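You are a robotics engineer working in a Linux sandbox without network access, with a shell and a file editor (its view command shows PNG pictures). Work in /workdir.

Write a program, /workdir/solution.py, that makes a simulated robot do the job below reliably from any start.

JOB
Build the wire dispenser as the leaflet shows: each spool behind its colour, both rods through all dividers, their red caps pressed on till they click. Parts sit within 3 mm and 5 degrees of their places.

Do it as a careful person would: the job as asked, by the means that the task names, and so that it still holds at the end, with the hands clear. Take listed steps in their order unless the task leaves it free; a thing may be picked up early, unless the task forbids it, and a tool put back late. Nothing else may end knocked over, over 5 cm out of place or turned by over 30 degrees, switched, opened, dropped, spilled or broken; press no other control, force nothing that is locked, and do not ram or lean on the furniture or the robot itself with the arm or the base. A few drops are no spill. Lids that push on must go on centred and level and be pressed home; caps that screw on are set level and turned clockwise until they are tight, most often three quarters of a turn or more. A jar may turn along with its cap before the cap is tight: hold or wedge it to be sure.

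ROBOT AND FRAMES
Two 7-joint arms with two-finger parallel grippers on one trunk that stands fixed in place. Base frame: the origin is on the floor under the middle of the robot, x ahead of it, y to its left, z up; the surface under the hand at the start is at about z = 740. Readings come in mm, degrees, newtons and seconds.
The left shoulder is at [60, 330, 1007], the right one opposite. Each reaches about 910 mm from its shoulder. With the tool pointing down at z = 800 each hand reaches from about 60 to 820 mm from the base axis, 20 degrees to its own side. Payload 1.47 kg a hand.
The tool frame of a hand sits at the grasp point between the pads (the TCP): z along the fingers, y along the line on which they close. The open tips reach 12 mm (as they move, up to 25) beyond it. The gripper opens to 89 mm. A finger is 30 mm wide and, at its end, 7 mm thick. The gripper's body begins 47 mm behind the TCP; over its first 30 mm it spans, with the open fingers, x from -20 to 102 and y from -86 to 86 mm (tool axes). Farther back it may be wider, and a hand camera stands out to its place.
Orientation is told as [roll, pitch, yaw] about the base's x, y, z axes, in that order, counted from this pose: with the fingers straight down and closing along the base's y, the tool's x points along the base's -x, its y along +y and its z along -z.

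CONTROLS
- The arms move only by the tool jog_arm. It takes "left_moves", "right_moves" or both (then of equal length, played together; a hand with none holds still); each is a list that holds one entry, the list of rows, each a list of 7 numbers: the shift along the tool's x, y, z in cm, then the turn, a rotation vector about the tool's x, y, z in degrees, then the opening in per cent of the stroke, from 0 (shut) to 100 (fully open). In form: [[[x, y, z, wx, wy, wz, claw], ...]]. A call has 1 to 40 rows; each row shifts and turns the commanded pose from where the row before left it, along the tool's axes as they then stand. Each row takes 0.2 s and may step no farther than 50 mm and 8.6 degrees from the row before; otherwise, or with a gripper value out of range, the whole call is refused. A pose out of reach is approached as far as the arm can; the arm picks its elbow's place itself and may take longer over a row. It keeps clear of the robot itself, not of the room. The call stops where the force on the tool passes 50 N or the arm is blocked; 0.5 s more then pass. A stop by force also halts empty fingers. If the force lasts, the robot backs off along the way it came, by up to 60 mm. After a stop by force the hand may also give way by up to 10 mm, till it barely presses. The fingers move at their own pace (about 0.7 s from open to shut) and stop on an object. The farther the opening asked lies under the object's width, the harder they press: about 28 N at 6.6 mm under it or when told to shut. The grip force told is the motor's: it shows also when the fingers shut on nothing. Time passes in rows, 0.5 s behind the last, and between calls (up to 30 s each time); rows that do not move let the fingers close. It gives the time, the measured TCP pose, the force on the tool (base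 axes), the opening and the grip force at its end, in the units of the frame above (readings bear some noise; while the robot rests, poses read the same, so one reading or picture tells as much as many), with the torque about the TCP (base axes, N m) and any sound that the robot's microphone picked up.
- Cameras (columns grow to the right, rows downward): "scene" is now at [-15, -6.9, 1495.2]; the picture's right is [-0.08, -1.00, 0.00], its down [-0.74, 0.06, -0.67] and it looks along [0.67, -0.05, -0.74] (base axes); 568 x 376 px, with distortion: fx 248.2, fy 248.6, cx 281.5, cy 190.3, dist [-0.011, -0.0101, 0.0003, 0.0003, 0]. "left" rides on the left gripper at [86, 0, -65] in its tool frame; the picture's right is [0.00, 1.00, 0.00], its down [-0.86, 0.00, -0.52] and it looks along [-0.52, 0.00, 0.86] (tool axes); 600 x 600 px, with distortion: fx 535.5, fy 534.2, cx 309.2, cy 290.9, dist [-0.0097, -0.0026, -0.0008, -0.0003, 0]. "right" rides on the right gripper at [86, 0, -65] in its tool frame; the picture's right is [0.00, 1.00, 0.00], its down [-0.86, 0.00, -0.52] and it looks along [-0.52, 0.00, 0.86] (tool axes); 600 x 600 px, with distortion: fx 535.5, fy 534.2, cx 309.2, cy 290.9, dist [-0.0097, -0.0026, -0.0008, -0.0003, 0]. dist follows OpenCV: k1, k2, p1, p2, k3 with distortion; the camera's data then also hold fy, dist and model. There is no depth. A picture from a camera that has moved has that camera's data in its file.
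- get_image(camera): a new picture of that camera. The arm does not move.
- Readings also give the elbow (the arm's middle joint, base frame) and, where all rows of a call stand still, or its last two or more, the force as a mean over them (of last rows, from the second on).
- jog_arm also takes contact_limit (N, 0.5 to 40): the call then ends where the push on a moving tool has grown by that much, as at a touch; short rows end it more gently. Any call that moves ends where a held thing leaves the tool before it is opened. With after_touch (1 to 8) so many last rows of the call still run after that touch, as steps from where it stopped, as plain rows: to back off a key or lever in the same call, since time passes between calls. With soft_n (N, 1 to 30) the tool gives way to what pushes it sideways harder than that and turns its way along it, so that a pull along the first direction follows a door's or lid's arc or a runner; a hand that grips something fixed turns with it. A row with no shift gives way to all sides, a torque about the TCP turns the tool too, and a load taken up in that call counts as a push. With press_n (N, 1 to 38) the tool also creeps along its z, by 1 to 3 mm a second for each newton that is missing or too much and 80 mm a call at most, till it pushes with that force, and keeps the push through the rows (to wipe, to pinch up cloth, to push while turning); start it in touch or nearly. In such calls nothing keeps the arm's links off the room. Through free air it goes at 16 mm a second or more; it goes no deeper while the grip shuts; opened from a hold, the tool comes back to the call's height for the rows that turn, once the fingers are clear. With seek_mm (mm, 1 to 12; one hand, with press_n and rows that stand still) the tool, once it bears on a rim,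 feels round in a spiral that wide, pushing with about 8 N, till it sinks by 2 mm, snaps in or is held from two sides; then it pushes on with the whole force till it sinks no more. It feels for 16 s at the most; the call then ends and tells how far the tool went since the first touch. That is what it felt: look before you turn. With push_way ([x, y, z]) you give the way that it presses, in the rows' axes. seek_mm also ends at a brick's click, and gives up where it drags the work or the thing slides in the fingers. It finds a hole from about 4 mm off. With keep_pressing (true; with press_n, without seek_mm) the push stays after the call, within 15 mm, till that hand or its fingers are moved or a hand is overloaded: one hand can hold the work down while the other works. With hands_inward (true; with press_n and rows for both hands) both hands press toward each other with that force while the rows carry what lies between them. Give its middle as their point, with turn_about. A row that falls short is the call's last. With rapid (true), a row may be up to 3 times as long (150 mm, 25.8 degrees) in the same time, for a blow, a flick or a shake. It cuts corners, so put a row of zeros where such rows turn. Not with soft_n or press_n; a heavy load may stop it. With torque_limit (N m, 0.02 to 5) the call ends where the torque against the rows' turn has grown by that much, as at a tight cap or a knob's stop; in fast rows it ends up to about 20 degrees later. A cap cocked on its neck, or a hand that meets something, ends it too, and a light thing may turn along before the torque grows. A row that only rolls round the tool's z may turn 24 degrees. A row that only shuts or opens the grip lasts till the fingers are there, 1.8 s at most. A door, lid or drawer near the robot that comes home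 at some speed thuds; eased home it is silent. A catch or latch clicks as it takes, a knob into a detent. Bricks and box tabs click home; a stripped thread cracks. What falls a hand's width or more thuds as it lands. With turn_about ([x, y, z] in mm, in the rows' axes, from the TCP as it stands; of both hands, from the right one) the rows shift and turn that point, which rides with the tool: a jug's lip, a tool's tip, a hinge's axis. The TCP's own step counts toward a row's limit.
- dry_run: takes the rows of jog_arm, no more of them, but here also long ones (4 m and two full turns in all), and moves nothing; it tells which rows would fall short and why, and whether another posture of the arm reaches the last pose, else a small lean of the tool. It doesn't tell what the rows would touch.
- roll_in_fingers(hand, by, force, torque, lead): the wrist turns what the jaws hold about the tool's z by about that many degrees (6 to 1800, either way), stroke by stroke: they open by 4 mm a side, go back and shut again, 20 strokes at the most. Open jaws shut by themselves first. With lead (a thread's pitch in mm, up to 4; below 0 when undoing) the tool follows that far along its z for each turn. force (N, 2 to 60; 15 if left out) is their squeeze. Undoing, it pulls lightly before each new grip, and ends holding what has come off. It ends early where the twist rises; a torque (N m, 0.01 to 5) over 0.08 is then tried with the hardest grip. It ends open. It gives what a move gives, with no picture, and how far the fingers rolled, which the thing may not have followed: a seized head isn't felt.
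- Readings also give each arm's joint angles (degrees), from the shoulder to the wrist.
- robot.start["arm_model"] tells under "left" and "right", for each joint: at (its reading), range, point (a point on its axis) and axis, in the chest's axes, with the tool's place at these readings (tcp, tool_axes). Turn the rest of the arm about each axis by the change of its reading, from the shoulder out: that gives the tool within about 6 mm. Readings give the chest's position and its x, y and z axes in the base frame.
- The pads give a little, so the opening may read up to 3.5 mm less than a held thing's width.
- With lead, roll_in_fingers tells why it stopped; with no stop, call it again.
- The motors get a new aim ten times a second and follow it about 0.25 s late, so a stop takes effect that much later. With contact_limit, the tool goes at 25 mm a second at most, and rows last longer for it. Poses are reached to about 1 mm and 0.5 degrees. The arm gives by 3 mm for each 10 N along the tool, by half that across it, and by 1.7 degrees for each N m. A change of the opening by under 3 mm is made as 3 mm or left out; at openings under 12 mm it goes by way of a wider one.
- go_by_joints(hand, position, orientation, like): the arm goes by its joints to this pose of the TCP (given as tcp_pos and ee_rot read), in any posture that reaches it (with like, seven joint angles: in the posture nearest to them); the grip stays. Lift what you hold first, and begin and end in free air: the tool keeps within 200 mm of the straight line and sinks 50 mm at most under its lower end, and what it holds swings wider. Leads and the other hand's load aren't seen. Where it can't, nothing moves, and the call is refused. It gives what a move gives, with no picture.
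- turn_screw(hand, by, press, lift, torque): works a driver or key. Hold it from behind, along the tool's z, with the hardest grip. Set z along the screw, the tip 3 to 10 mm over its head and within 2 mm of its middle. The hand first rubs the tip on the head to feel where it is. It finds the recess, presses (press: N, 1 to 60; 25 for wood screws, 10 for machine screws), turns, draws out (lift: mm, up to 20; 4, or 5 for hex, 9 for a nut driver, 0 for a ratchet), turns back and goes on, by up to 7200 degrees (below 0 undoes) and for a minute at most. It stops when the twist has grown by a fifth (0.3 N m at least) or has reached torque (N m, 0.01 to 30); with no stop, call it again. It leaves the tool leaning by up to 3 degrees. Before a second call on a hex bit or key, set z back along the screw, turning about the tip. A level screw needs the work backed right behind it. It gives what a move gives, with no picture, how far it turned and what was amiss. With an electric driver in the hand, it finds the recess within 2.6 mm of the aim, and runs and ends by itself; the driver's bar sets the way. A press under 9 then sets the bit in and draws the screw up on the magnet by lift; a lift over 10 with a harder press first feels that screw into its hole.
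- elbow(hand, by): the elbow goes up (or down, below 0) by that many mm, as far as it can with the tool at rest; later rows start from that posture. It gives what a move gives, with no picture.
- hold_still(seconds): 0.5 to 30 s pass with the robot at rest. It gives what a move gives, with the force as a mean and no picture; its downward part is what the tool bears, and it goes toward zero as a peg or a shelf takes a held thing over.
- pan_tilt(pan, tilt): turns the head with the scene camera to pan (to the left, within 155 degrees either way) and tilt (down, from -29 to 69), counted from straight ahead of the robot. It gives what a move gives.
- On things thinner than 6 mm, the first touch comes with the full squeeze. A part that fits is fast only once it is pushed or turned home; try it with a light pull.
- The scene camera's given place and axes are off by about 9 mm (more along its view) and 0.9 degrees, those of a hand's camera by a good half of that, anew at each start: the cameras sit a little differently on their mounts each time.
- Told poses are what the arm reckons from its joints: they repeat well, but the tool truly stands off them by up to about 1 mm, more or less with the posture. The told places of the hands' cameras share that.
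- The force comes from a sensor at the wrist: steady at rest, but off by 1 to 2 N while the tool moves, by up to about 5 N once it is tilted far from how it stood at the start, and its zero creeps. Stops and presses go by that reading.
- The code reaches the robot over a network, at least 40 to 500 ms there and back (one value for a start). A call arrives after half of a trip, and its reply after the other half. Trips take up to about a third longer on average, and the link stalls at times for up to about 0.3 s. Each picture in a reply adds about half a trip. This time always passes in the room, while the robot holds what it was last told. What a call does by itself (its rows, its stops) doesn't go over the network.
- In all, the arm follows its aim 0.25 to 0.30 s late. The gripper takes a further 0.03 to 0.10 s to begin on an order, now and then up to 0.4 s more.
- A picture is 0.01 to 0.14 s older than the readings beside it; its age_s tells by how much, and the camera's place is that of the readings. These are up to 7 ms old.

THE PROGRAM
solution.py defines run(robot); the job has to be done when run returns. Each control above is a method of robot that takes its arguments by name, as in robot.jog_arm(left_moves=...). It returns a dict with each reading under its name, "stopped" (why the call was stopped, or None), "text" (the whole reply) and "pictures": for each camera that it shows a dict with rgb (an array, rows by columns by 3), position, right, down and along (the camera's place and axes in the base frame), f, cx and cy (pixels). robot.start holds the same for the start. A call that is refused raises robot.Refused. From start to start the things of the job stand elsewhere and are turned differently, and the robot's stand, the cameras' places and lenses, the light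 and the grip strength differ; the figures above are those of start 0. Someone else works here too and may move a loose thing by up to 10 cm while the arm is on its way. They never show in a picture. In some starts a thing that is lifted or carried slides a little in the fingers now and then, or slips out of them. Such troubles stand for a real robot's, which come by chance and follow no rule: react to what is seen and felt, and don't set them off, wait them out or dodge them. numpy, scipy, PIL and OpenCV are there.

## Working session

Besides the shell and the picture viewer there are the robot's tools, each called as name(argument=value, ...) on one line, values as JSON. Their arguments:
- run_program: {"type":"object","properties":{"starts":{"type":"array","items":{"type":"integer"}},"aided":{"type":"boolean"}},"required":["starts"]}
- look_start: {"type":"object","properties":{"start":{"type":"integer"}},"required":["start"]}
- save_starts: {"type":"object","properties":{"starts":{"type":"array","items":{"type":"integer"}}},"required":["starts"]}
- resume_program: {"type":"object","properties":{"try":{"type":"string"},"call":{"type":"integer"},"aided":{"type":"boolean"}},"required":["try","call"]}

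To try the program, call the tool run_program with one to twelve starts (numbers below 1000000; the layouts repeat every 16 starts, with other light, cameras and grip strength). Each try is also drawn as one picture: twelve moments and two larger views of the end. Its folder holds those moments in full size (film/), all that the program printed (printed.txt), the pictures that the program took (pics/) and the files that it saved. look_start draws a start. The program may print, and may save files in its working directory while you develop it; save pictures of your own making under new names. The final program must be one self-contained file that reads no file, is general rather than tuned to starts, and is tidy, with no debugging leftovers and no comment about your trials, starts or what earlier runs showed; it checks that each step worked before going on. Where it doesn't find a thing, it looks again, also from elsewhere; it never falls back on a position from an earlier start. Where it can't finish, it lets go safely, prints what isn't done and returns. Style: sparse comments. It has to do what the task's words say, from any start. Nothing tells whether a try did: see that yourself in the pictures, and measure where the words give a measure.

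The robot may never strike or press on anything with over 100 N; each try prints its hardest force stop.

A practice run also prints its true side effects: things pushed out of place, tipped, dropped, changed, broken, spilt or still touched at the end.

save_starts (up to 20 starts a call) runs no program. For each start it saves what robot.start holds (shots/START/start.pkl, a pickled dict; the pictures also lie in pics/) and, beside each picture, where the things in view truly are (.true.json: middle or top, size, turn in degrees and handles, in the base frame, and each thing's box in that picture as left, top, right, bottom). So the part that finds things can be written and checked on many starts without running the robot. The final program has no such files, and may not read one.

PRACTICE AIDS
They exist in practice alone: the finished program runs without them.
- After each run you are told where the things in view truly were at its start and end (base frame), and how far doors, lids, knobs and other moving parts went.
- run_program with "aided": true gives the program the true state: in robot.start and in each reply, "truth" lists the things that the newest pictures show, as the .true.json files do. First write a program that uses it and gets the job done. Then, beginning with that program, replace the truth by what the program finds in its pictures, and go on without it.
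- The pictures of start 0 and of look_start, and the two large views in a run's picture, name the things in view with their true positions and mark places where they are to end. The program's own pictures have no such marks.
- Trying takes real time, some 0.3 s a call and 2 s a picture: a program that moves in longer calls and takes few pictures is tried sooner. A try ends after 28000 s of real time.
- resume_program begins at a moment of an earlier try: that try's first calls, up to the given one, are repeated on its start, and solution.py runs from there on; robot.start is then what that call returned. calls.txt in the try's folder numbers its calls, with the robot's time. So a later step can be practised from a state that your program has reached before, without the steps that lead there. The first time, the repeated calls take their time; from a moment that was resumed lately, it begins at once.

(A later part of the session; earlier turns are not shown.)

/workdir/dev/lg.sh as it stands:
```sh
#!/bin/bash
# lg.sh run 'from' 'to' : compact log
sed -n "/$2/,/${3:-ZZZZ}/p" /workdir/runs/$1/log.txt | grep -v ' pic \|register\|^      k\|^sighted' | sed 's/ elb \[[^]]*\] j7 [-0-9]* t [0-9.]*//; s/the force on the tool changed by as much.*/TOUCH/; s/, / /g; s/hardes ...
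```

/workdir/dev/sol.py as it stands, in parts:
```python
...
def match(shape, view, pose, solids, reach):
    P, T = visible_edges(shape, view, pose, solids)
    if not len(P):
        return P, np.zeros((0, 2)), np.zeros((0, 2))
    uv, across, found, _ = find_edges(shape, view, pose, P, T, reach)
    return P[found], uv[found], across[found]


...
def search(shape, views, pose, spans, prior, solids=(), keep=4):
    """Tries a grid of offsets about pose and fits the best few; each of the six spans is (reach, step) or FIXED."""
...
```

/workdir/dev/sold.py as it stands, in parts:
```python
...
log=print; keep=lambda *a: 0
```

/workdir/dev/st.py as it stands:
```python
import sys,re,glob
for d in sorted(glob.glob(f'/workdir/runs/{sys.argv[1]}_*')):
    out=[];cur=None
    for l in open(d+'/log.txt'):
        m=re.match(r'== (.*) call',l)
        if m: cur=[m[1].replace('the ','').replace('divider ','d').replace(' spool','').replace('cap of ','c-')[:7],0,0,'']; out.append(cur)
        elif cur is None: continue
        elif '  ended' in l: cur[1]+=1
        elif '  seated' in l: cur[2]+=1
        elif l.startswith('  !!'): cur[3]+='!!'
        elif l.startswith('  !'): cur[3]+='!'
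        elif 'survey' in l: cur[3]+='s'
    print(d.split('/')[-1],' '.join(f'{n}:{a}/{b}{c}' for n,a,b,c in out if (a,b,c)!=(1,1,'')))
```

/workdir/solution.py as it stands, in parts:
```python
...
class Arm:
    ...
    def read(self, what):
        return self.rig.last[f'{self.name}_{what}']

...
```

run_program(starts=[38,39,40,41,42,43,44,45,46,47,48,49])

```text
start 38: the program ran to its end; ended at 1037 s after 600 calls; force stops 0; side effects: none; picture: runs/029_start38/film.png
truly, at the start (base frame, mm): plywood divider middle [698.0, 423.0, 787.0], turned -90.0 degrees; plywood divider middle [698.0, 386.0, 787.0], turned -90.0 degrees; plywood divider middle [698.0, 349.0, 787.0], turned -90.0 degrees; plywood divider middle [698.0, 312.0, 787.0], turned -90.0 degrees; plywood divider middle [698.0, 275.0, 787.0], turned -90.0 degrees; plywood divider middle [698.0, 238.0, 787.0], turned -90.0 degrees; red spool middle [699.0, -310.0, 771.0], turned -180.0 degrees; yellow spool middle [699.0, -160.0, 771.0], turned -180.0 degrees; green spool middle [699.0, -360.0, 771.0], turned -180.0 degrees; blue spool middle [699.0, -210.0, 771.0], turned -180.0 degrees; black spool middle [699.0, -260.0, 771.0], turned -180.0 degrees; locking rod middle [497.0, -255.0, 761.0], turned 0.0 degrees; locking rod middle [539.0, -255.0, 761.0], turned -180.0 degrees; rod cap middle [503.0, 300.0, 758.0], turned -173.0 degrees; rod cap middle [547.0, 300.0, 758.0], turned -173.0 degrees; module grid middle [533.0, -940.0, 745.0], turned -86.0 degrees
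truly, at the end (base frame, mm): plywood divider middle [588.0, -57.0, 789.0], turned -90.0 degrees; plywood divider middle [588.0, -22.0, 789.0], turned -90.0 degrees; plywood divider middle [588.0, 13.0, 789.0], turned -90.0 degrees; plywood divider middle [589.0, 48.0, 789.0], turned -90.0 degrees; plywood divider middle [589.0, 83.0, 789.0], turned -90.0 degrees; plywood divider middle [588.0, 118.0, 789.0], turned -90.0 degrees; red spool middle [589.0, 101.0, 792.0], turned 180.0 degrees; yellow spool middle [589.0, 65.0, 792.0], turned 180.0 degrees; green spool middle [589.0, 30.0, 792.0], turned -180.0 degrees; blue spool middle [589.0, -5.0, 792.0], turned -180.0 degrees; black spool middle [589.0, -39.0, 792.0], turned 180.0 degrees; locking rod middle [565.0, 29.0, 818.0], turned 0.0 degrees; locking rod middle [611.0, 29.0, 818.0], turned 180.0 degrees; rod cap middle [565.0, 132.0, 818.0], turned 180.0 degrees; rod cap middle [611.0, 132.0, 818.0], turned 180.0 degrees; dispenser base middle [588.0, 30.0, 751.0], turned -90.0 degrees

start 39: the program ran to its end; ended at 1232 s after 616 calls; force stops 0; side effects: none; picture: runs/029_start39/film.png
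truly, at the start (base frame, mm): plywood divider middle [698.0, 373.0, 787.0], turned -90.0 degrees; plywood divider middle [698.0, 336.0, 787.0], turned -90.0 degrees; plywood divider middle [698.0, 299.0, 787.0], turned -90.0 degrees; plywood divider middle [698.0, 262.0, 787.0], turned -90.0 degrees; plywood divider middle [698.0, 225.0, 787.0], turned -90.0 degrees; plywood divider middle [698.0, 188.0, 787.0], turned -90.0 degrees; red spool middle [699.0, -360.0, 771.0], turned -180.0 degrees; yellow spool middle [699.0, -210.0, 771.0], turned -180.0 degrees; green spool middle [699.0, -410.0, 771.0], turned -180.0 degrees; blue spool middle [699.0, -260.0, 771.0], turned -180.0 degrees; black spool middle [699.0, -310.0, 771.0], turned -180.0 degrees; locking rod middle [497.0, -305.0, 761.0], turned 0.0 degrees; locking rod middle [539.0, -305.0, 761.0], turned -180.0 degrees; rod cap middle [503.0, 250.0, 758.0], turned -173.0 degrees; rod cap middle [547.0, 250.0, 758.0], turned -173.0 degrees; dispenser base middle [588.0, -20.0, 751.0], turned -90.0 degrees
truly, at the end (base frame, mm): plywood divider middle [588.0, -106.0, 789.0], turned -90.0 degrees; plywood divider middle [588.0, -72.0, 789.0], turned -90.0 degrees; plywood divider middle [588.0, -37.0, 789.0], turned -90.0 degrees; plywood divider middle [588.0, -2.0, 789.0], turned -90.0 degrees; plywood divider middle [588.0, 33.0, 789.0], turned -90.0 degrees; plywood divider middle [588.0, 68.0, 789.0], turned -90.0 degrees; red spool middle [589.0, 50.0, 792.0], turned 180.0 degrees; yellow spool middle [589.0, 15.0, 792.0], turned 180.0 degrees; green spool middle [589.0, -20.0, 792.0], turned -180.0 degrees; blue spool middle [589.0, -55.0, 792.0], turned 180.0 degrees; black spool middle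 [589.0, -89.0, 792.0], turned 180.0 degrees; locking rod middle [565.0, -20.0, 818.0], turned 0.0 degrees; locking rod middle [611.0, -20.0, 818.0], turned 180.0 degrees; rod cap middle [565.0, 83.0, 818.0], turned 180.0 degrees; rod cap middle [611.0, 83.0, 818.0], turned 180.0 degrees; dispenser base middle [588.0, -20.0, 751.0], turned -90.0 degrees

start 40: the program ran to its end; ended at 1053 s after 621 calls; force stops 0; side effects: none; picture: runs/029_start40/film.png
truly, at the start (base frame, mm): plywood divider middle [698.0, 323.0, 787.0], turned -90.0 degrees; plywood divider middle [698.0, 286.0, 787.0], turned -90.0 degrees; plywood divider middle [698.0, 249.0, 787.0], turned -90.0 degrees; plywood divider middle [698.0, 211.0, 787.0], turned -90.0 degrees; plywood divider middle [698.0, 174.0, 787.0], turned -90.0 degrees; plywood divider middle [698.0, 137.0, 787.0], turned -90.0 degrees; red spool middle [699.0, -410.0, 771.0], turned 180.0 degrees; yellow spool middle [699.0, -260.0, 771.0], turned -180.0 degrees; green spool middle [699.0, -460.0, 771.0], turned -180.0 degrees; blue spool middle [699.0, -310.0, 771.0], turned -180.0 degrees; black spool middle [699.0, -360.0, 771.0], turned 180.0 degrees; locking rod middle [497.0, -355.0, 761.0], turned 0.0 degrees; locking rod middle [539.0, -355.0, 761.0], turned -180.0 degrees; rod cap middle [503.0, 200.0, 758.0], turned -173.0 degrees; rod cap middle [547.0, 200.0, 758.0], turned -173.0 degrees; dispenser base middle [588.0, -70.0, 751.0], turned -90.0 degrees
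truly, at the end (base frame, mm): plywood divider middle [588.0, -157.0, 789.0], turned -90.0 degrees; plywood divider middle [588.0, -123.0, 789.0], turned -90.0 degrees; plywood divider middle [588.0, -88.0, 789.0], turned -90.0 degrees; plywood divider middle [588.0, -52.0, 789.0], turned -90.0 degrees; plywood divider middle [588.0, -18.0, 789.0], turned -90.0 degrees; plywood divider middle [588.0, 18.0, 789.0], turned -90.0 degrees; red spool middle [589.0, 0.0, 792.0], turned 180.0 degrees; yellow spool middle [589.0, -34.0, 792.0], turned -180.0 degrees; green spool middle [589.0, -70.0, 792.0], turned -179.0 degrees; blue spool middle [589.0, -105.0, 792.0], turned -180.0 degrees; black spool middle [589.0, -139.0, 792.0], turned 180.0 degrees; locking rod middle [565.0, -72.0, 818.0], turned 0.0 degrees; locking rod middle [611.0, -71.0, 818.0], turned -180.0 degrees; rod cap middle [565.0, 31.0, 818.0], turned -180.0 degrees; rod cap middle [611.0, 32.0, 818.0], turned 180.0 degrees; dispenser base middle [588.0, -70.0, 751.0], turned -90.0 degrees

start 41: the program ran to its end; ended at 1062 s after 599 calls; force stops 0; side effects: none; picture: runs/029_start41/film.png
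truly, at the start (base frame, mm): plywood divider middle [698.0, 323.0, 787.0], turned -90.0 degrees; plywood divider middle [698.0, 286.0, 787.0], turned -90.0 degrees; plywood divider middle [698.0, 249.0, 787.0], turned -90.0 degrees; plywood divider middle [698.0, 212.0, 787.0], turned -90.0 degrees; plywood divider middle [698.0, 175.0, 787.0], turned -90.0 degrees; plywood divider middle [698.0, 138.0, 787.0], turned -90.0 degrees; red spool middle [699.0, -410.0, 771.0], turned -180.0 degrees; yellow spool middle [699.0, -260.0, 771.0], turned -180.0 degrees; green spool middle [699.0, -460.0, 771.0], turned -180.0 degrees; blue spool middle [699.0, -310.0, 771.0], turned -180.0 degrees; black spool middle [699.0, -360.0, 771.0], turned -180.0 degrees; locking rod middle [497.0, -355.0, 761.0], turned 0.0 degrees; locking rod middle [539.0, -355.0, 761.0], turned -180.0 degrees; rod cap middle [503.0, 200.0, 758.0], turned -173.0 degrees; rod cap middle [547.0, 200.0, 758.0], turned -173.0 degrees; dispenser base middle [588.0, -70.0, 751.0], turned -90.0 degrees
truly, at the end (base frame, mm): plywood divider middle [588.0, -157.0, 789.0], turned -90.0 degrees; plywood divider middle [588.0, -122.0, 789.0], turned -90.0 degrees; plywood divider middle [588.0, -87.0, 789.0], turned -90.0 degrees; plywood divider middle [588.0, -52.0, 789.0], turned -90.0 degrees; plywood divider middle [588.0, -17.0, 789.0], turned -90.0 degrees; plywood divider middle [588.0, 18.0, 789.0], turned -90.0 degrees; red spool middle [589.0, 0.0, 792.0], turned 180.0 degrees; yellow spool middle [589.0, -35.0, 792.0], turned 180.0 degrees; green spool middle [589.0, -70.0, 792.0], turned -180.0 degrees; blue spool middle [589.0, -105.0, 792.0], turned -180.0 degrees; black spool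 middle [588.0, -139.0, 792.0], turned 180.0 degrees; locking rod middle [565.0, -71.0, 818.0], turned 0.0 degrees; locking rod middle [611.0, -71.0, 818.0], turned 180.0 degrees; rod cap middle [565.0, 32.0, 818.0], turned 180.0 degrees; rod cap middle [611.0, 32.0, 818.0], turned 180.0 degrees; dispenser base middle [588.0, -70.0, 751.0], turned -90.0 degrees

start 42: the program ran to its end; ended at 1121 s after 612 calls; force stops 0; side effects: none; picture: runs/029_start42/film.png
truly, at the start (base frame, mm): plywood divider middle [698.0, 323.0, 787.0], turned -90.0 degrees; plywood divider middle [698.0, 286.0, 787.0], turned -90.0 degrees; plywood divider middle [698.0, 249.0, 787.0], turned -90.0 degrees; plywood divider middle [698.0, 212.0, 787.0], turned -90.0 degrees; plywood divider middle [698.0, 175.0, 787.0], turned -90.0 degrees; plywood divider middle [698.0, 138.0, 787.0], turned -90.0 degrees; red spool middle [699.0, -410.0, 771.0], turned -180.0 degrees; yellow spool middle [699.0, -260.0, 771.0], turned -180.0 degrees; green spool middle [699.0, -460.0, 771.0], turned -180.0 degrees; blue spool middle [699.0, -310.0, 771.0], turned -180.0 degrees; black spool middle [699.0, -360.0, 771.0], turned -180.0 degrees; locking rod middle [497.0, -355.0, 761.0], turned 0.0 degrees; locking rod middle [539.0, -355.0, 761.0], turned -180.0 degrees; rod cap middle [503.0, 200.0, 758.0], turned -173.0 degrees; rod cap middle [547.0, 200.0, 758.0], turned -173.0 degrees; dispenser base middle [588.0, -70.0, 751.0], turned -90.0 degrees
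truly, at the end (base frame, mm): plywood divider middle [588.0, -157.0, 789.0], turned -90.0 degrees; plywood divider middle [588.0, -122.0, 789.0], turned -90.0 degrees; plywood divider middle [588.0, -87.0, 789.0], turned -90.0 degrees; plywood divider middle [588.0, -52.0, 789.0], turned -90.0 degrees; plywood divider middle [588.0, -17.0, 789.0], turned -90.0 degrees; plywood divider middle [588.0, 18.0, 789.0], turned -90.0 degrees; red spool middle [589.0, 1.0, 792.0], turned 180.0 degrees; yellow spool middle [589.0, -34.0, 792.0], turned -180.0 degrees; green spool middle [589.0, -70.0, 792.0], turned -179.0 degrees; blue spool middle [589.0, -105.0, 792.0], turned -180.0 degrees; black spool middle [589.0, -139.0, 792.0], turned 180.0 degrees; locking rod middle [565.0, -71.0, 818.0], turned 0.0 degrees; locking rod middle [611.0, -71.0, 818.0], turned 180.0 degrees; rod cap middle [565.0, 32.0, 818.0], turned 180.0 degrees; rod cap middle [611.0, 32.0, 818.0], turned 180.0 degrees; dispenser base middle [588.0, -70.0, 751.0], turned -90.0 degrees

start 43: the program ran to its end; ended at 1021 s after 601 calls; force stops 0; side effects: none; picture: runs/029_start43/film.png
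truly, at the start (base frame, mm): plywood divider middle [698.0, 273.0, 787.0], turned -90.0 degrees; plywood divider middle [698.0, 236.0, 787.0], turned -90.0 degrees; plywood divider middle [698.0, 199.0, 787.0], turned -90.0 degrees; plywood divider middle [698.0, 162.0, 787.0], turned -90.0 degrees; plywood divider middle [698.0, 125.0, 787.0], turned -90.0 degrees; plywood divider middle [698.0, 88.0, 787.0], turned -90.0 degrees; red spool middle [699.0, -460.0, 771.0], turned -180.0 degrees; yellow spool middle [699.0, -310.0, 771.0], turned -180.0 degrees; green spool middle [699.0, -510.0, 771.0], turned -180.0 degrees; blue spool middle [699.0, -360.0, 771.0], turned -180.0 degrees; black spool middle [699.0, -410.0, 771.0], turned -180.0 degrees; locking rod middle [497.0, -405.0, 761.0], turned 0.0 degrees; locking rod middle [539.0, -405.0, 761.0], turned -180.0 degrees; rod cap middle [503.0, 150.0, 758.0], turned -173.0 degrees; rod cap middle [547.0, 150.0, 758.0], turned -173.0 degrees; dispenser base middle [588.0, -120.0, 751.0], turned -90.0 degrees
truly, at the end (base frame, mm): plywood divider middle [588.0, -206.0, 789.0], turned -90.0 degrees; plywood divider middle [589.0, -172.0, 789.0], turned -90.0 degrees; plywood divider middle [589.0, -137.0, 789.0], turned -90.0 degrees; plywood divider middle [589.0, -102.0, 789.0], turned -90.0 degrees; plywood divider middle [589.0, -67.0, 789.0], turned -90.0 degrees; plywood divider middle [589.0, -32.0, 789.0], turned -90.0 degrees; red spool middle [589.0, -50.0, 792.0], turned 180.0 degrees; yellow spool middle [589.0, -84.0, 792.0], turned 180.0 degrees; green spool middle [589.0, -120.0, 792.0], turned -180.0 degrees; blue spool middle [589.0, -155.0, 792.0], turned -180.0 degrees; black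 spool middle [589.0, -189.0, 792.0], turned -180.0 degrees; locking rod middle [565.0, -120.0, 818.0], turned 0.0 degrees; locking rod middle [611.0, -120.0, 818.0], turned 180.0 degrees; rod cap middle [565.0, -17.0, 818.0], turned 180.0 degrees; rod cap middle [611.0, -17.0, 818.0], turned 180.0 degrees; dispenser base middle [588.0, -120.0, 751.0], turned -90.0 degrees

start 44: the program ran to its end; ended at 1034 s after 598 calls; force stops 0; side effects: none; picture: runs/029_start44/film.png
truly, at the start (base frame, mm): plywood divider middle [698.0, 273.0, 787.0], turned -90.0 degrees; plywood divider middle [698.0, 236.0, 787.0], turned -90.0 degrees; plywood divider middle [698.0, 199.0, 787.0], turned -90.0 degrees; plywood divider middle [698.0, 161.0, 787.0], turned -90.0 degrees; plywood divider middle [698.0, 124.0, 787.0], turned -90.0 degrees; plywood divider middle [698.0, 87.0, 787.0], turned -90.0 degrees; red spool middle [699.0, -460.0, 771.0], turned 180.0 degrees; yellow spool middle [699.0, -310.0, 771.0], turned -180.0 degrees; green spool middle [699.0, -510.0, 771.0], turned -180.0 degrees; blue spool middle [699.0, -360.0, 771.0], turned -180.0 degrees; black spool middle [699.0, -410.0, 771.0], turned 180.0 degrees; locking rod middle [497.0, -405.0, 761.0], turned 0.0 degrees; locking rod middle [539.0, -405.0, 761.0], turned -180.0 degrees; rod cap middle [503.0, 150.0, 758.0], turned -173.0 degrees; rod cap middle [547.0, 150.0, 758.0], turned -173.0 degrees; dispenser base middle [588.0, -120.0, 751.0], turned -90.0 degrees
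truly, at the end (base frame, mm): plywood divider middle [588.0, -207.0, 789.0], turned -90.0 degrees; plywood divider middle [588.0, -173.0, 789.0], turned -90.0 degrees; plywood divider middle [588.0, -138.0, 789.0], turned -90.0 degrees; plywood divider middle [588.0, -102.0, 789.0], turned -90.0 degrees; plywood divider middle [588.0, -68.0, 789.0], turned -90.0 degrees; plywood divider middle [588.0, -32.0, 789.0], turned -90.0 degrees; red spool middle [589.0, -51.0, 792.0], turned -180.0 degrees; yellow spool middle [589.0, -85.0, 792.0], turned 180.0 degrees; green spool middle [589.0, -120.0, 792.0], turned -180.0 degrees; blue spool middle [589.0, -155.0, 792.0], turned -180.0 degrees; black spool middle [589.0, -190.0, 792.0], turned 180.0 degrees; locking rod middle [565.0, -121.0, 818.0], turned 0.0 degrees; locking rod middle [611.0, -121.0, 818.0], turned -180.0 degrees; rod cap middle [565.0, -18.0, 818.0], turned -180.0 degrees; rod cap middle [611.0, -18.0, 818.0], turned -180.0 degrees; dispenser base middle [588.0, -120.0, 751.0], turned -90.0 degrees

start 45: the program ran to its end; ended at 969 s after 598 calls; force stops 0; side effects: none; picture: runs/029_start45/film.png
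truly, at the start (base frame, mm): plywood divider middle [698.0, 423.0, 787.0], turned -90.0 degrees; plywood divider middle [698.0, 386.0, 787.0], turned -90.0 degrees; plywood divider middle [698.0, 349.0, 787.0], turned -90.0 degrees; plywood divider middle [698.0, 312.0, 787.0], turned -90.0 degrees; plywood divider middle [698.0, 275.0, 787.0], turned -90.0 degrees; plywood divider middle [698.0, 238.0, 787.0], turned -90.0 degrees; red spool middle [699.0, -310.0, 771.0], turned -180.0 degrees; yellow spool middle [699.0, -160.0, 771.0], turned -180.0 degrees; green spool middle [699.0, -360.0, 771.0], turned -180.0 degrees; blue spool middle [699.0, -210.0, 771.0], turned -180.0 degrees; black spool middle [699.0, -260.0, 771.0], turned -180.0 degrees; locking rod middle [497.0, -255.0, 761.0], turned 0.0 degrees; locking rod middle [539.0, -255.0, 761.0], turned -180.0 degrees; rod cap middle [503.0, 300.0, 758.0], turned -173.0 degrees; rod cap middle [547.0, 300.0, 758.0], turned -173.0 degrees; dispenser base middle [588.0, 30.0, 751.0], turned -90.0 degrees
truly, at the end (base frame, mm): plywood divider middle [588.0, -57.0, 789.0], turned -90.0 degrees; plywood divider middle [588.0, -22.0, 789.0], turned -90.0 degrees; plywood divider middle [588.0, 13.0, 789.0], turned -90.0 degrees; plywood divider middle [588.0, 48.0, 789.0], turned -90.0 degrees; plywood divider middle [588.0, 83.0, 789.0], turned -90.0 degrees; plywood divider middle [587.0, 118.0, 789.0], turned -90.0 degrees; red spool middle [588.0, 100.0, 792.0], turned -180.0 degrees; yellow spool middle [588.0, 65.0, 792.0], turned -180.0 degrees; green spool middle [588.0, 30.0, 792.0], turned -180.0 degrees; blue spool middle [588.0, -5.0, 792.0], turned 180.0 degrees; black spool middle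 [588.0, -39.0, 792.0], turned -180.0 degrees; locking rod middle [564.0, 29.0, 818.0], turned 0.0 degrees; locking rod middle [610.0, 28.0, 818.0], turned -180.0 degrees; rod cap middle [564.0, 132.0, 818.0], turned -180.0 degrees; rod cap middle [610.0, 131.0, 818.0], turned -180.0 degrees; dispenser base middle [588.0, 30.0, 751.0], turned -90.0 degrees

start 46: the program ran to its end; ended at 955 s after 606 calls; force stops 0; side effects: none; picture: runs/029_start46/film.png
truly, at the start (base frame, mm): plywood divider middle [698.0, 423.0, 787.0], turned -90.0 degrees; plywood divider middle [698.0, 386.0, 787.0], turned -90.0 degrees; plywood divider middle [698.0, 349.0, 787.0], turned -90.0 degrees; plywood divider middle [698.0, 312.0, 787.0], turned -90.0 degrees; plywood divider middle [698.0, 275.0, 787.0], turned -90.0 degrees; plywood divider middle [698.0, 238.0, 787.0], turned -90.0 degrees; red spool middle [699.0, -310.0, 771.0], turned -180.0 degrees; yellow spool middle [699.0, -160.0, 771.0], turned -180.0 degrees; green spool middle [699.0, -360.0, 771.0], turned -180.0 degrees; blue spool middle [699.0, -210.0, 771.0], turned -180.0 degrees; black spool middle [699.0, -260.0, 771.0], turned -180.0 degrees; locking rod middle [497.0, -255.0, 761.0], turned 0.0 degrees; locking rod middle [539.0, -255.0, 761.0], turned -180.0 degrees; rod cap middle [503.0, 300.0, 758.0], turned -173.0 degrees; rod cap middle [547.0, 300.0, 758.0], turned -173.0 degrees; dispenser base middle [588.0, 30.0, 751.0], turned -90.0 degrees
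truly, at the end (base frame, mm): plywood divider middle [588.0, -57.0, 789.0], turned -90.0 degrees; plywood divider middle [588.0, -22.0, 789.0], turned -90.0 degrees; plywood divider middle [588.0, 12.0, 789.0], turned -90.0 degrees; plywood divider middle [588.0, 48.0, 789.0], turned -90.0 degrees; plywood divider middle [588.0, 83.0, 789.0], turned -90.0 degrees; plywood divider middle [588.0, 118.0, 789.0], turned -90.0 degrees; red spool middle [589.0, 100.0, 792.0], turned 180.0 degrees; yellow spool middle [588.0, 65.0, 792.0], turned -180.0 degrees; green spool middle [589.0, 30.0, 792.0], turned 180.0 degrees; blue spool middle [589.0, -5.0, 792.0], turned -180.0 degrees; black spool middle [588.0, -39.0, 792.0], turned 180.0 degrees; locking rod middle [564.0, 29.0, 818.0], turned 0.0 degrees; locking rod middle [611.0, 29.0, 818.0], turned -180.0 degrees; rod cap middle [564.0, 132.0, 818.0], turned 180.0 degrees; rod cap middle [610.0, 132.0, 818.0], turned -180.0 degrees; dispenser base middle [588.0, 30.0, 751.0], turned -90.0 degrees
Trouble with the black spool: a part slipped out of the right hand.

start 47: the program ran to its end; ended at 1027 s after 617 calls; force stops 0; side effects: none; picture: runs/029_start47/film.png
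truly, at the start (base frame, mm): plywood divider middle [698.0, 423.0, 787.0], turned -90.0 degrees; plywood divider middle [698.0, 386.0, 787.0], turned -90.0 degrees; plywood divider middle [698.0, 349.0, 787.0], turned -90.0 degrees; plywood divider middle [698.0, 312.0, 787.0], turned -90.0 degrees; plywood divider middle [698.0, 275.0, 787.0], turned -90.0 degrees; plywood divider middle [698.0, 238.0, 787.0], turned -90.0 degrees; red spool middle [699.0, -310.0, 771.0], turned -180.0 degrees; yellow spool middle [699.0, -160.0, 771.0], turned -180.0 degrees; green spool middle [699.0, -360.0, 771.0], turned -180.0 degrees; blue spool middle [699.0, -210.0, 771.0], turned -180.0 degrees; black spool middle [699.0, -260.0, 771.0], turned -180.0 degrees; locking rod middle [497.0, -255.0, 761.0], turned 0.0 degrees; locking rod middle [539.0, -255.0, 761.0], turned -180.0 degrees; rod cap middle [503.0, 300.0, 758.0], turned -173.0 degrees; rod cap middle [547.0, 300.0, 758.0], turned -173.0 degrees; dispenser base middle [588.0, 30.0, 751.0], turned -90.0 degrees
truly, at the end (base frame, mm): plywood divider middle [588.0, -57.0, 789.0], turned -90.0 degrees; plywood divider middle [588.0, -22.0, 789.0], turned -90.0 degrees; plywood divider middle [588.0, 13.0, 789.0], turned -90.0 degrees; plywood divider middle [588.0, 48.0, 789.0], turned -90.0 degrees; plywood divider middle [588.0, 83.0, 789.0], turned -90.0 degrees; plywood divider middle [588.0, 118.0, 789.0], turned -90.0 degrees; red spool middle [588.0, 101.0, 792.0], turned -180.0 degrees; yellow spool middle [589.0, 66.0, 792.0], turned 180.0 degrees; green spool middle [588.0, 30.0, 792.0], turned -179.0 degrees; blue spool middle [588.0, -5.0, 792.0], turned -180.0 degrees; black spool middle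 [588.0, -39.0, 792.0], turned 180.0 degrees; locking rod middle [564.0, 29.0, 818.0], turned 0.0 degrees; locking rod middle [610.0, 29.0, 818.0], turned 180.0 degrees; rod cap middle [564.0, 132.0, 818.0], turned 180.0 degrees; rod cap middle [611.0, 132.0, 818.0], turned 180.0 degrees; dispenser base middle [588.0, 30.0, 751.0], turned -90.0 degrees

start 48: the program ran to its end; ended at 1003 s after 598 calls; force stops 0; side effects: none; picture: runs/029_start48/film.png
truly, at the start (base frame, mm): plywood divider middle [698.0, 323.0, 787.0], turned -90.0 degrees; plywood divider middle [698.0, 286.0, 787.0], turned -90.0 degrees; plywood divider middle [698.0, 249.0, 787.0], turned -90.0 degrees; plywood divider middle [698.0, 212.0, 787.0], turned -90.0 degrees; plywood divider middle [698.0, 175.0, 787.0], turned -90.0 degrees; plywood divider middle [698.0, 138.0, 787.0], turned -90.0 degrees; red spool middle [699.0, -410.0, 771.0], turned -180.0 degrees; yellow spool middle [699.0, -260.0, 771.0], turned -180.0 degrees; green spool middle [699.0, -460.0, 771.0], turned -180.0 degrees; blue spool middle [699.0, -310.0, 771.0], turned -180.0 degrees; black spool middle [699.0, -360.0, 771.0], turned -180.0 degrees; locking rod middle [497.0, -355.0, 761.0], turned 0.0 degrees; locking rod middle [539.0, -355.0, 761.0], turned -180.0 degrees; rod cap middle [503.0, 200.0, 758.0], turned -173.0 degrees; rod cap middle [547.0, 200.0, 758.0], turned -173.0 degrees; dispenser base middle [588.0, -70.0, 751.0], turned -90.0 degrees
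truly, at the end (base frame, mm): plywood divider middle [588.0, -157.0, 789.0], turned -90.0 degrees; plywood divider middle [588.0, -122.0, 789.0], turned -90.0 degrees; plywood divider middle [588.0, -87.0, 789.0], turned -90.0 degrees; plywood divider middle [588.0, -52.0, 789.0], turned -90.0 degrees; plywood divider middle [588.0, -17.0, 789.0], turned -90.0 degrees; plywood divider middle [588.0, 18.0, 789.0], turned -90.0 degrees; red spool middle [589.0, 0.0, 792.0], turned -180.0 degrees; yellow spool middle [589.0, -34.0, 792.0], turned -180.0 degrees; green spool middle [589.0, -70.0, 792.0], turned -180.0 degrees; blue spool middle [589.0, -105.0, 792.0], turned 180.0 degrees; black spool middle [589.0, -139.0, 792.0], turned -180.0 degrees; locking rod middle [565.0, -70.0, 818.0], turned 0.0 degrees; locking rod middle [611.0, -70.0, 818.0], turned -180.0 degrees; rod cap middle [564.0, 33.0, 818.0], turned 180.0 degrees; rod cap middle [610.0, 33.0, 818.0], turned -180.0 degrees; dispenser base middle [588.0, -70.0, 751.0], turned -90.0 degrees
Trouble with divider 3: a part slipped out of the left hand.

start 49: the program ran to its end; ended at 958 s after 593 calls; force stops 0; side effects: none; picture: runs/029_start49/film.png
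truly, at the start (base frame, mm): plywood divider middle [698.0, 323.0, 787.0], turned -90.0 degrees; plywood divider middle [698.0, 286.0, 787.0], turned -90.0 degrees; plywood divider middle [698.0, 249.0, 787.0], turned -90.0 degrees; plywood divider middle [698.0, 212.0, 787.0], turned -90.0 degrees; plywood divider middle [698.0, 175.0, 787.0], turned -90.0 degrees; plywood divider middle [698.0, 138.0, 787.0], turned -90.0 degrees; red spool middle [699.0, -410.0, 771.0], turned -180.0 degrees; yellow spool middle [699.0, -260.0, 771.0], turned -180.0 degrees; green spool middle [699.0, -460.0, 771.0], turned -180.0 degrees; blue spool middle [699.0, -310.0, 771.0], turned -180.0 degrees; black spool middle [699.0, -360.0, 771.0], turned -180.0 degrees; locking rod middle [497.0, -355.0, 761.0], turned 0.0 degrees; locking rod middle [539.0, -355.0, 761.0], turned -180.0 degrees; rod cap middle [503.0, 200.0, 758.0], turned -173.0 degrees; rod cap middle [547.0, 200.0, 758.0], turned -173.0 degrees; dispenser base middle [588.0, -70.0, 751.0], turned -90.0 degrees
truly, at the end (base frame, mm): plywood divider middle [588.0, -157.0, 789.0], turned -90.0 degrees; plywood divider middle [588.0, -122.0, 789.0], turned -90.0 degrees; plywood divider middle [588.0, -87.0, 789.0], turned -90.0 degrees; plywood divider middle [589.0, -52.0, 789.0], turned -90.0 degrees; plywood divider middle [589.0, -17.0, 789.0], turned -90.0 degrees; plywood divider middle [588.0, 18.0, 789.0], turned -90.0 degrees; red spool middle [589.0, 0.0, 792.0], turned -180.0 degrees; yellow spool middle [589.0, -34.0, 792.0], turned 180.0 degrees; green spool middle [589.0, -71.0, 792.0], turned 180.0 degrees; blue spool middle [589.0, -105.0, 792.0], turned -180.0 degrees; black spool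 middle [589.0, -139.0, 792.0], turned -180.0 degrees; locking rod middle [565.0, -71.0, 818.0], turned 0.0 degrees; locking rod middle [611.0, -71.0, 818.0], turned 180.0 degrees; rod cap middle [565.0, 32.0, 818.0], turned 180.0 degrees; rod cap middle [611.0, 32.0, 818.0], turned 180.0 degrees; dispenser base middle [588.0, -70.0, 751.0], turned -90.0 degrees
```

```bash
cd /workdir && cp -r src src_bak_029 && python3 dev/st.py 029; W=130 dev/lg.sh 029_start46 '== the black' '== the rear' | grep -v 'guess' | sed -n '8,30p'; grep -h 'hardest' runs/029*/log.txt | sed 's/.*so far//' | sort | uniq -c | sort -k2 | tail -3
```

```text
029_start38 
029_start39 blue:2/1
029_start40 
029_start41 
029_start42 black:1/1!
029_start43 
029_start44 
029_start45 
029_start46 black:0/1!!
029_start47 
029_start48 d3:0/1!! yellow:2/1
029_start49 
  #394 r [697.1 -259.0 810.7] [0.3 6.0 -180.0] F [0.2 -0.1 0.0] op 35.9 0.1 
  #395 r [697.0 -259.6 810.9] [-0.2 5.9 180.0] F [0.2 0.3 0.0] op 25.0 28.1 
  #396 r [697.5 -259.7 829.6] [-0.2 5.9 180.0] F [0.0 -0.1 -0.8] op 25.0 27.4 
  #397 r [696.7 -259.7 918.8] [-0.2 5.9 180.0] F [0.3 -0.1 -0.6] op 25.0 27.9 
  #398 r [586.3 -39.9 919.1] [-0.2 5.9 180.0] F [0.3 -0.1 -0.7] op 25.0 28.2 
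  #399 l [528.4 214.0 997.9] [-0.1 -5.7 -131.4] F [-0.2 -0.7 0.5] op 88.9 0.1 
  #400 l [586.7 98.6 980.8] [0.0 -23.2 -89.7] F [-0.8 -1.1 0.1] op 88.9 0.0 
  #402 r [586.8 -39.8 912.0] [-0.2 5.9 180.0] F [0.2 0.0 -0.9] op 25.0 27.7 
   held [-0.93  0.05 -5.05 -0.1   0.   -0.04] at [  0.21 -70.38 105.48  -0.1   -0.     0.09] [(0.73) (0.93)]
  #405 r [586.6 -39.8 903.7] [-0.2 5.9 180.0] F [0.2 -0.1 -0.6] op 25.0 27.8 
   held [ 0.14  0.1   0.37 -0.03 -0.    0.16] at [  0.27 -70.42  97.55  -0.13   0.     0.2 ] [(0.8) (0.86)]
  #408 r [586.8 -39.8 898.8] [-0.1 5.9 180.0] F [0.2 0.0 -0.6] op 25.0 28.0 
   entry [ 0.47 -0.5  62.65]
  #409 r [587.8 -39.5 884.8] [-0.2 5.9 180.0] F [0.2 -0.2 -0.7] op 25.0 28.1 
  #410 r [587.2 -39.3 856.3] [-0.1 5.9 180.0] F [0.1 -0.1 0.0] op 0.0 23.0 stopped in row 14 (right hand): TOUCH
  !! Slipped('a part slipped out of the right hand')
  #411 r [587.1 -39.3 856.2] [-0.1 5.9 180.0] F [0.1 -0.1 0.0] op 35.9 0.1 
  #412 r [582.8 -39.3 901.1] [-0.2 5.9 180.0] F [0.4 -0.4 -0.1] op 35.9 0.1 
  #413 l [518.3 234.6 1000.9] [-0.1 -2.9 -138.4] F [-0.4 -1.2 0.6] op 88.9 0.1 
  #414 l [458.9 350.2 1018.1] [0.0 14.9 -179.9] F [-0.6 -0.7 0.5] op 88.9 0.1 
  #415 r [631.1 -38.8 919.8] [0.3 -6.9 180.0] F [0.0 0.0 -0.5] op 88.9 0.0 
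  #417 r [548.0 -39.3 921.3] [0.1 30.8 -179.4] F [0.9 -0.3 0.1] op 88.9 0.1 
   seated [ 0.07 -0.8   0.52 -0.21  0.   -0.07] 0.95
```

```bash
cd /workdir && python3 - <<'E'
import glob,re,numpy as np
n=0
for f in sorted(glob.glob('runs/02*/log.txt')):
    run=f.split('/')[1]; name=''; dropped=False
    for l in open(f):
        m=re.match(r'== (.*) call',l)
        if m: name=m[1]; dropped=False
        if 'DROPPED' in l: dropped=True
        if l.startswith('   held') and not dropped:
            o=np.array(re.search(r'\[(.*?)\]',l)[1].split(),float); n+=1
            if np.linalg.norm(o[:3])>3.3 or abs(o[4])>3: print(run,name,o.round(1))
print(n)
E
grep -h 'force stops\|hardest' runs/029_start4[0-2]/log.txt | sed 's/.*t [0-9.]* //' | sort | uniq -c | sort -n | tail -4 | cut -c1-200
```

```text
020_start19 the front rod [-0.7 -0.2 -3.5  1.2  0.  -0.4]
020_start26 divider 2 [-0.4  0.5 -6.1  0.4 -0.2 -0.2]
020_start26 the front rod [-0.8 -0.1 -3.8  1.9  0.  -0.6]
020_start27 the black spool [-0.8 -0.1 -4.2 -0.1 -0.   0.2]
020_start7 divider 3 [-0.4 -0.4 -5.9  0.1 -0.1  0.1]
022_start34 divider 1 [ 0.1  0.2 -4.7  0.   0.2  0.1]
022_start36 divider 5 [ 0.1  0.5 -3.3  0.3 -0.3 -0.1]
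022_start36 divider 6 [-0.3  0.4 -6.1  0.3 -0.  -0.2]
022_start36 the yellow spool [-0.4 -0.5 -5.7 -0.3  0.   0.3]
022_start36 the green spool [-0.8  0.2 -6.  -0.3 -0.   0.2]
024_start27 divider 2 [ -0.1  -0.3 -10.8   0.1  -0.2  -0. ]
025_start19 the rear rod [-1.2 -0.  -4.6  1.9  0.  -0.6]
026_start35 divider 6 [-0.6 -0.  -6.6  0.1 -0.5  0. ]
026_start35 the blue spool [-0.6 -0.1 -3.6 -0.1 -0.   0.2]
028_start27 divider 4 [ -0.1  -0.  -11.2  -0.1  -0.5   0.3]
028_start27 divider 4 [-0.4  0.  -3.4  0.1 -0.2 -0.3]
028_start27 divider 5 [ -0.2  -0.4 -13.2   0.2  -0.4  -0.2]
028_start27 the green spool [-0.6  0.2 -3.3 -0.1 -0.  -0.1]
029_start39 the yellow spool [-1.   0.2 -7.5 -0.1 -0.   0.2]
029_start39 the blue spool [-0.8 -0.4 -4.8 -0.1 -0.  -0.3]
029_start39 the front rod [-0.6 -0.2 -4.8  0.7  0.  -0.2]
029_start40 the front rod [-0.6 -0.2 -3.8  1.3  0.  -0.5]
029_start42 divider 5 [ 0.8  0.6 -9.8  0.2 -0.2 -0.3]
029_start42 divider 6 [-0.   0.4 -4.4  0.2 -0.2 -0.1]
029_start42 the black spool [-0.9  0.4 -5.4  0.   0.   0.1]
029_start42 the rear rod [-1.  -0.  -3.4  1.4  0.  -0.5]
029_start42 the front rod [-0.9 -0.  -4.1  1.4  0.  -0.5]
029_start45 divider 3 [ -0.3   0.2 -13.5   0.   -0.9   0. ]
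029_start45 the yellow spool [-0.9  0.8 -7.5 -0.2 -0.  -0. ]
029_start45 the rear rod [-0.4 -0.1 -5.   1.2 -0.   0.2]
029_start46 the black spool [-0.9  0.  -5.  -0.1  0.  -0. ]
029_start46 the rear rod [ 1.  -0.1 -5.5  2.   0.  -0.2]
029_start47 divider 2 [-0.1  0.4 -6.7  0.3  0.  -0.1]
029_start47 divider 5 [-0.2  0.3 -4.7  0.6 -0.1 -0.1]
029_start47 the yellow spool [-0.6 -0.2 -6.6 -0.2 -0.   0.1]
029_start48 divider 4 [-0.7  0.3 -4.1  0.2 -0.1 -0.2]
029_start48 the rear rod [-1.4 -0.3 -3.1  1.6  0.  -0.4]
1100
```

```bash
cd /workdir && cat build.sh && ./build.sh final && wc -l solution.py && grep -n -i -E "dbg|log\(|keep\(|open\(|truth|pickle|imwrite|\.save" solution.py | head; python3 -c "import ast;ast.parse(open('solution.py').read());print('ok')"; head -60 solution.py
```

```text
#!/bin/bash
# build.sh [extra files]: development build; build.sh final: the program alone
cd /workdir
cat src/*.py | grep -v '#dbg$' > dev/sol.py; (cat src/*.py; echo 'log=print; keep=lambda *a: 0') > dev/sold.py
if [ "$1" = final ]; then cp dev/sol.py solution.py; else cat src/*.py "$@" dev/shim.py > solution.py; fi
python3 -m py_compile solution.py && rm -rf __pycache__
2078 solution.py
400:            soft = cv2.GaussianBlur(self.tint / 80 if shiny else np.log(self.rgb + 12), (0, 0), blur)
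537:    tones = np.log(rgb + 4)
707:    soft = cv2.GaussianBlur(np.log(rgb + 12), (0, 0), 0.7)
830:    soft = cv2.GaussianBlur(np.log(rgb + 12), (0, 0), min(1.6, shape.radius / 10))
ok
"""Builds the wire dispenser in the leaflet's order: dividers, spools, rods, caps.

Parts are found by fitting edge models to the hand cameras' pictures. One hand carries a part while the other
watches it, the part is felt into its place, and it is looked at there before the next one is fetched.
Lengths are in mm, angles in degrees, forces in N.
"""
import collections
import contextlib
import itertools

import cv2
import numpy as np
from scipy.optimize import linear_sum_assignment
from scipy.spatial.transform import Rotation

TABLE_Z = 740.0
BASE_H = 22.0
SLOT_DEPTH = 14.0
PITCH = 35.0
SLOTS = [(2.5 - i) * PITCH for i in range(6)]
BAYS = [(2 - i) * PITCH for i in range(5)]
DIVIDER_H = 82.0
TOP = DIVIDER_H - SLOT_DEPTH
HOLE_X, HOLE_Z = 23.0, TOP - 11.0
AXLE_Z = TOP - 38.0
OUTER = SLOTS[0] + 4.0
SHAFT, HEAD = 197.0, 15.0
CAP_L, BORE = 17.0, 11.5
END_PLAY = 0.8
STROKE = 88.8
UPPER_ARM_L, FOREARM_L, WRIST_L, HAND_L = 298.0, 351.0, 76.0, 247.0
ELBOW_OUT = {'left': 350.0, 'right': 500.0}
HUES = {'red': 0.0, 'yellow': 46.0, 'green': 150.0, 'blue': 216.0}
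COLOURS = [*HUES, 'black']
FIXED = (0, 1)


class Trouble(Exception):
    pass


class BaseLost(Trouble):
    pass


class OutOfReach(Trouble):
    pass


class FellShort(Trouble):
    pass


class Slipped(Trouble):
    def __init__(self, arm):
        super().__init__(f'a part slipped out of the {arm.name} hand')
        self.arm = arm


# A picture that makes no sense is met like any other trouble.
```

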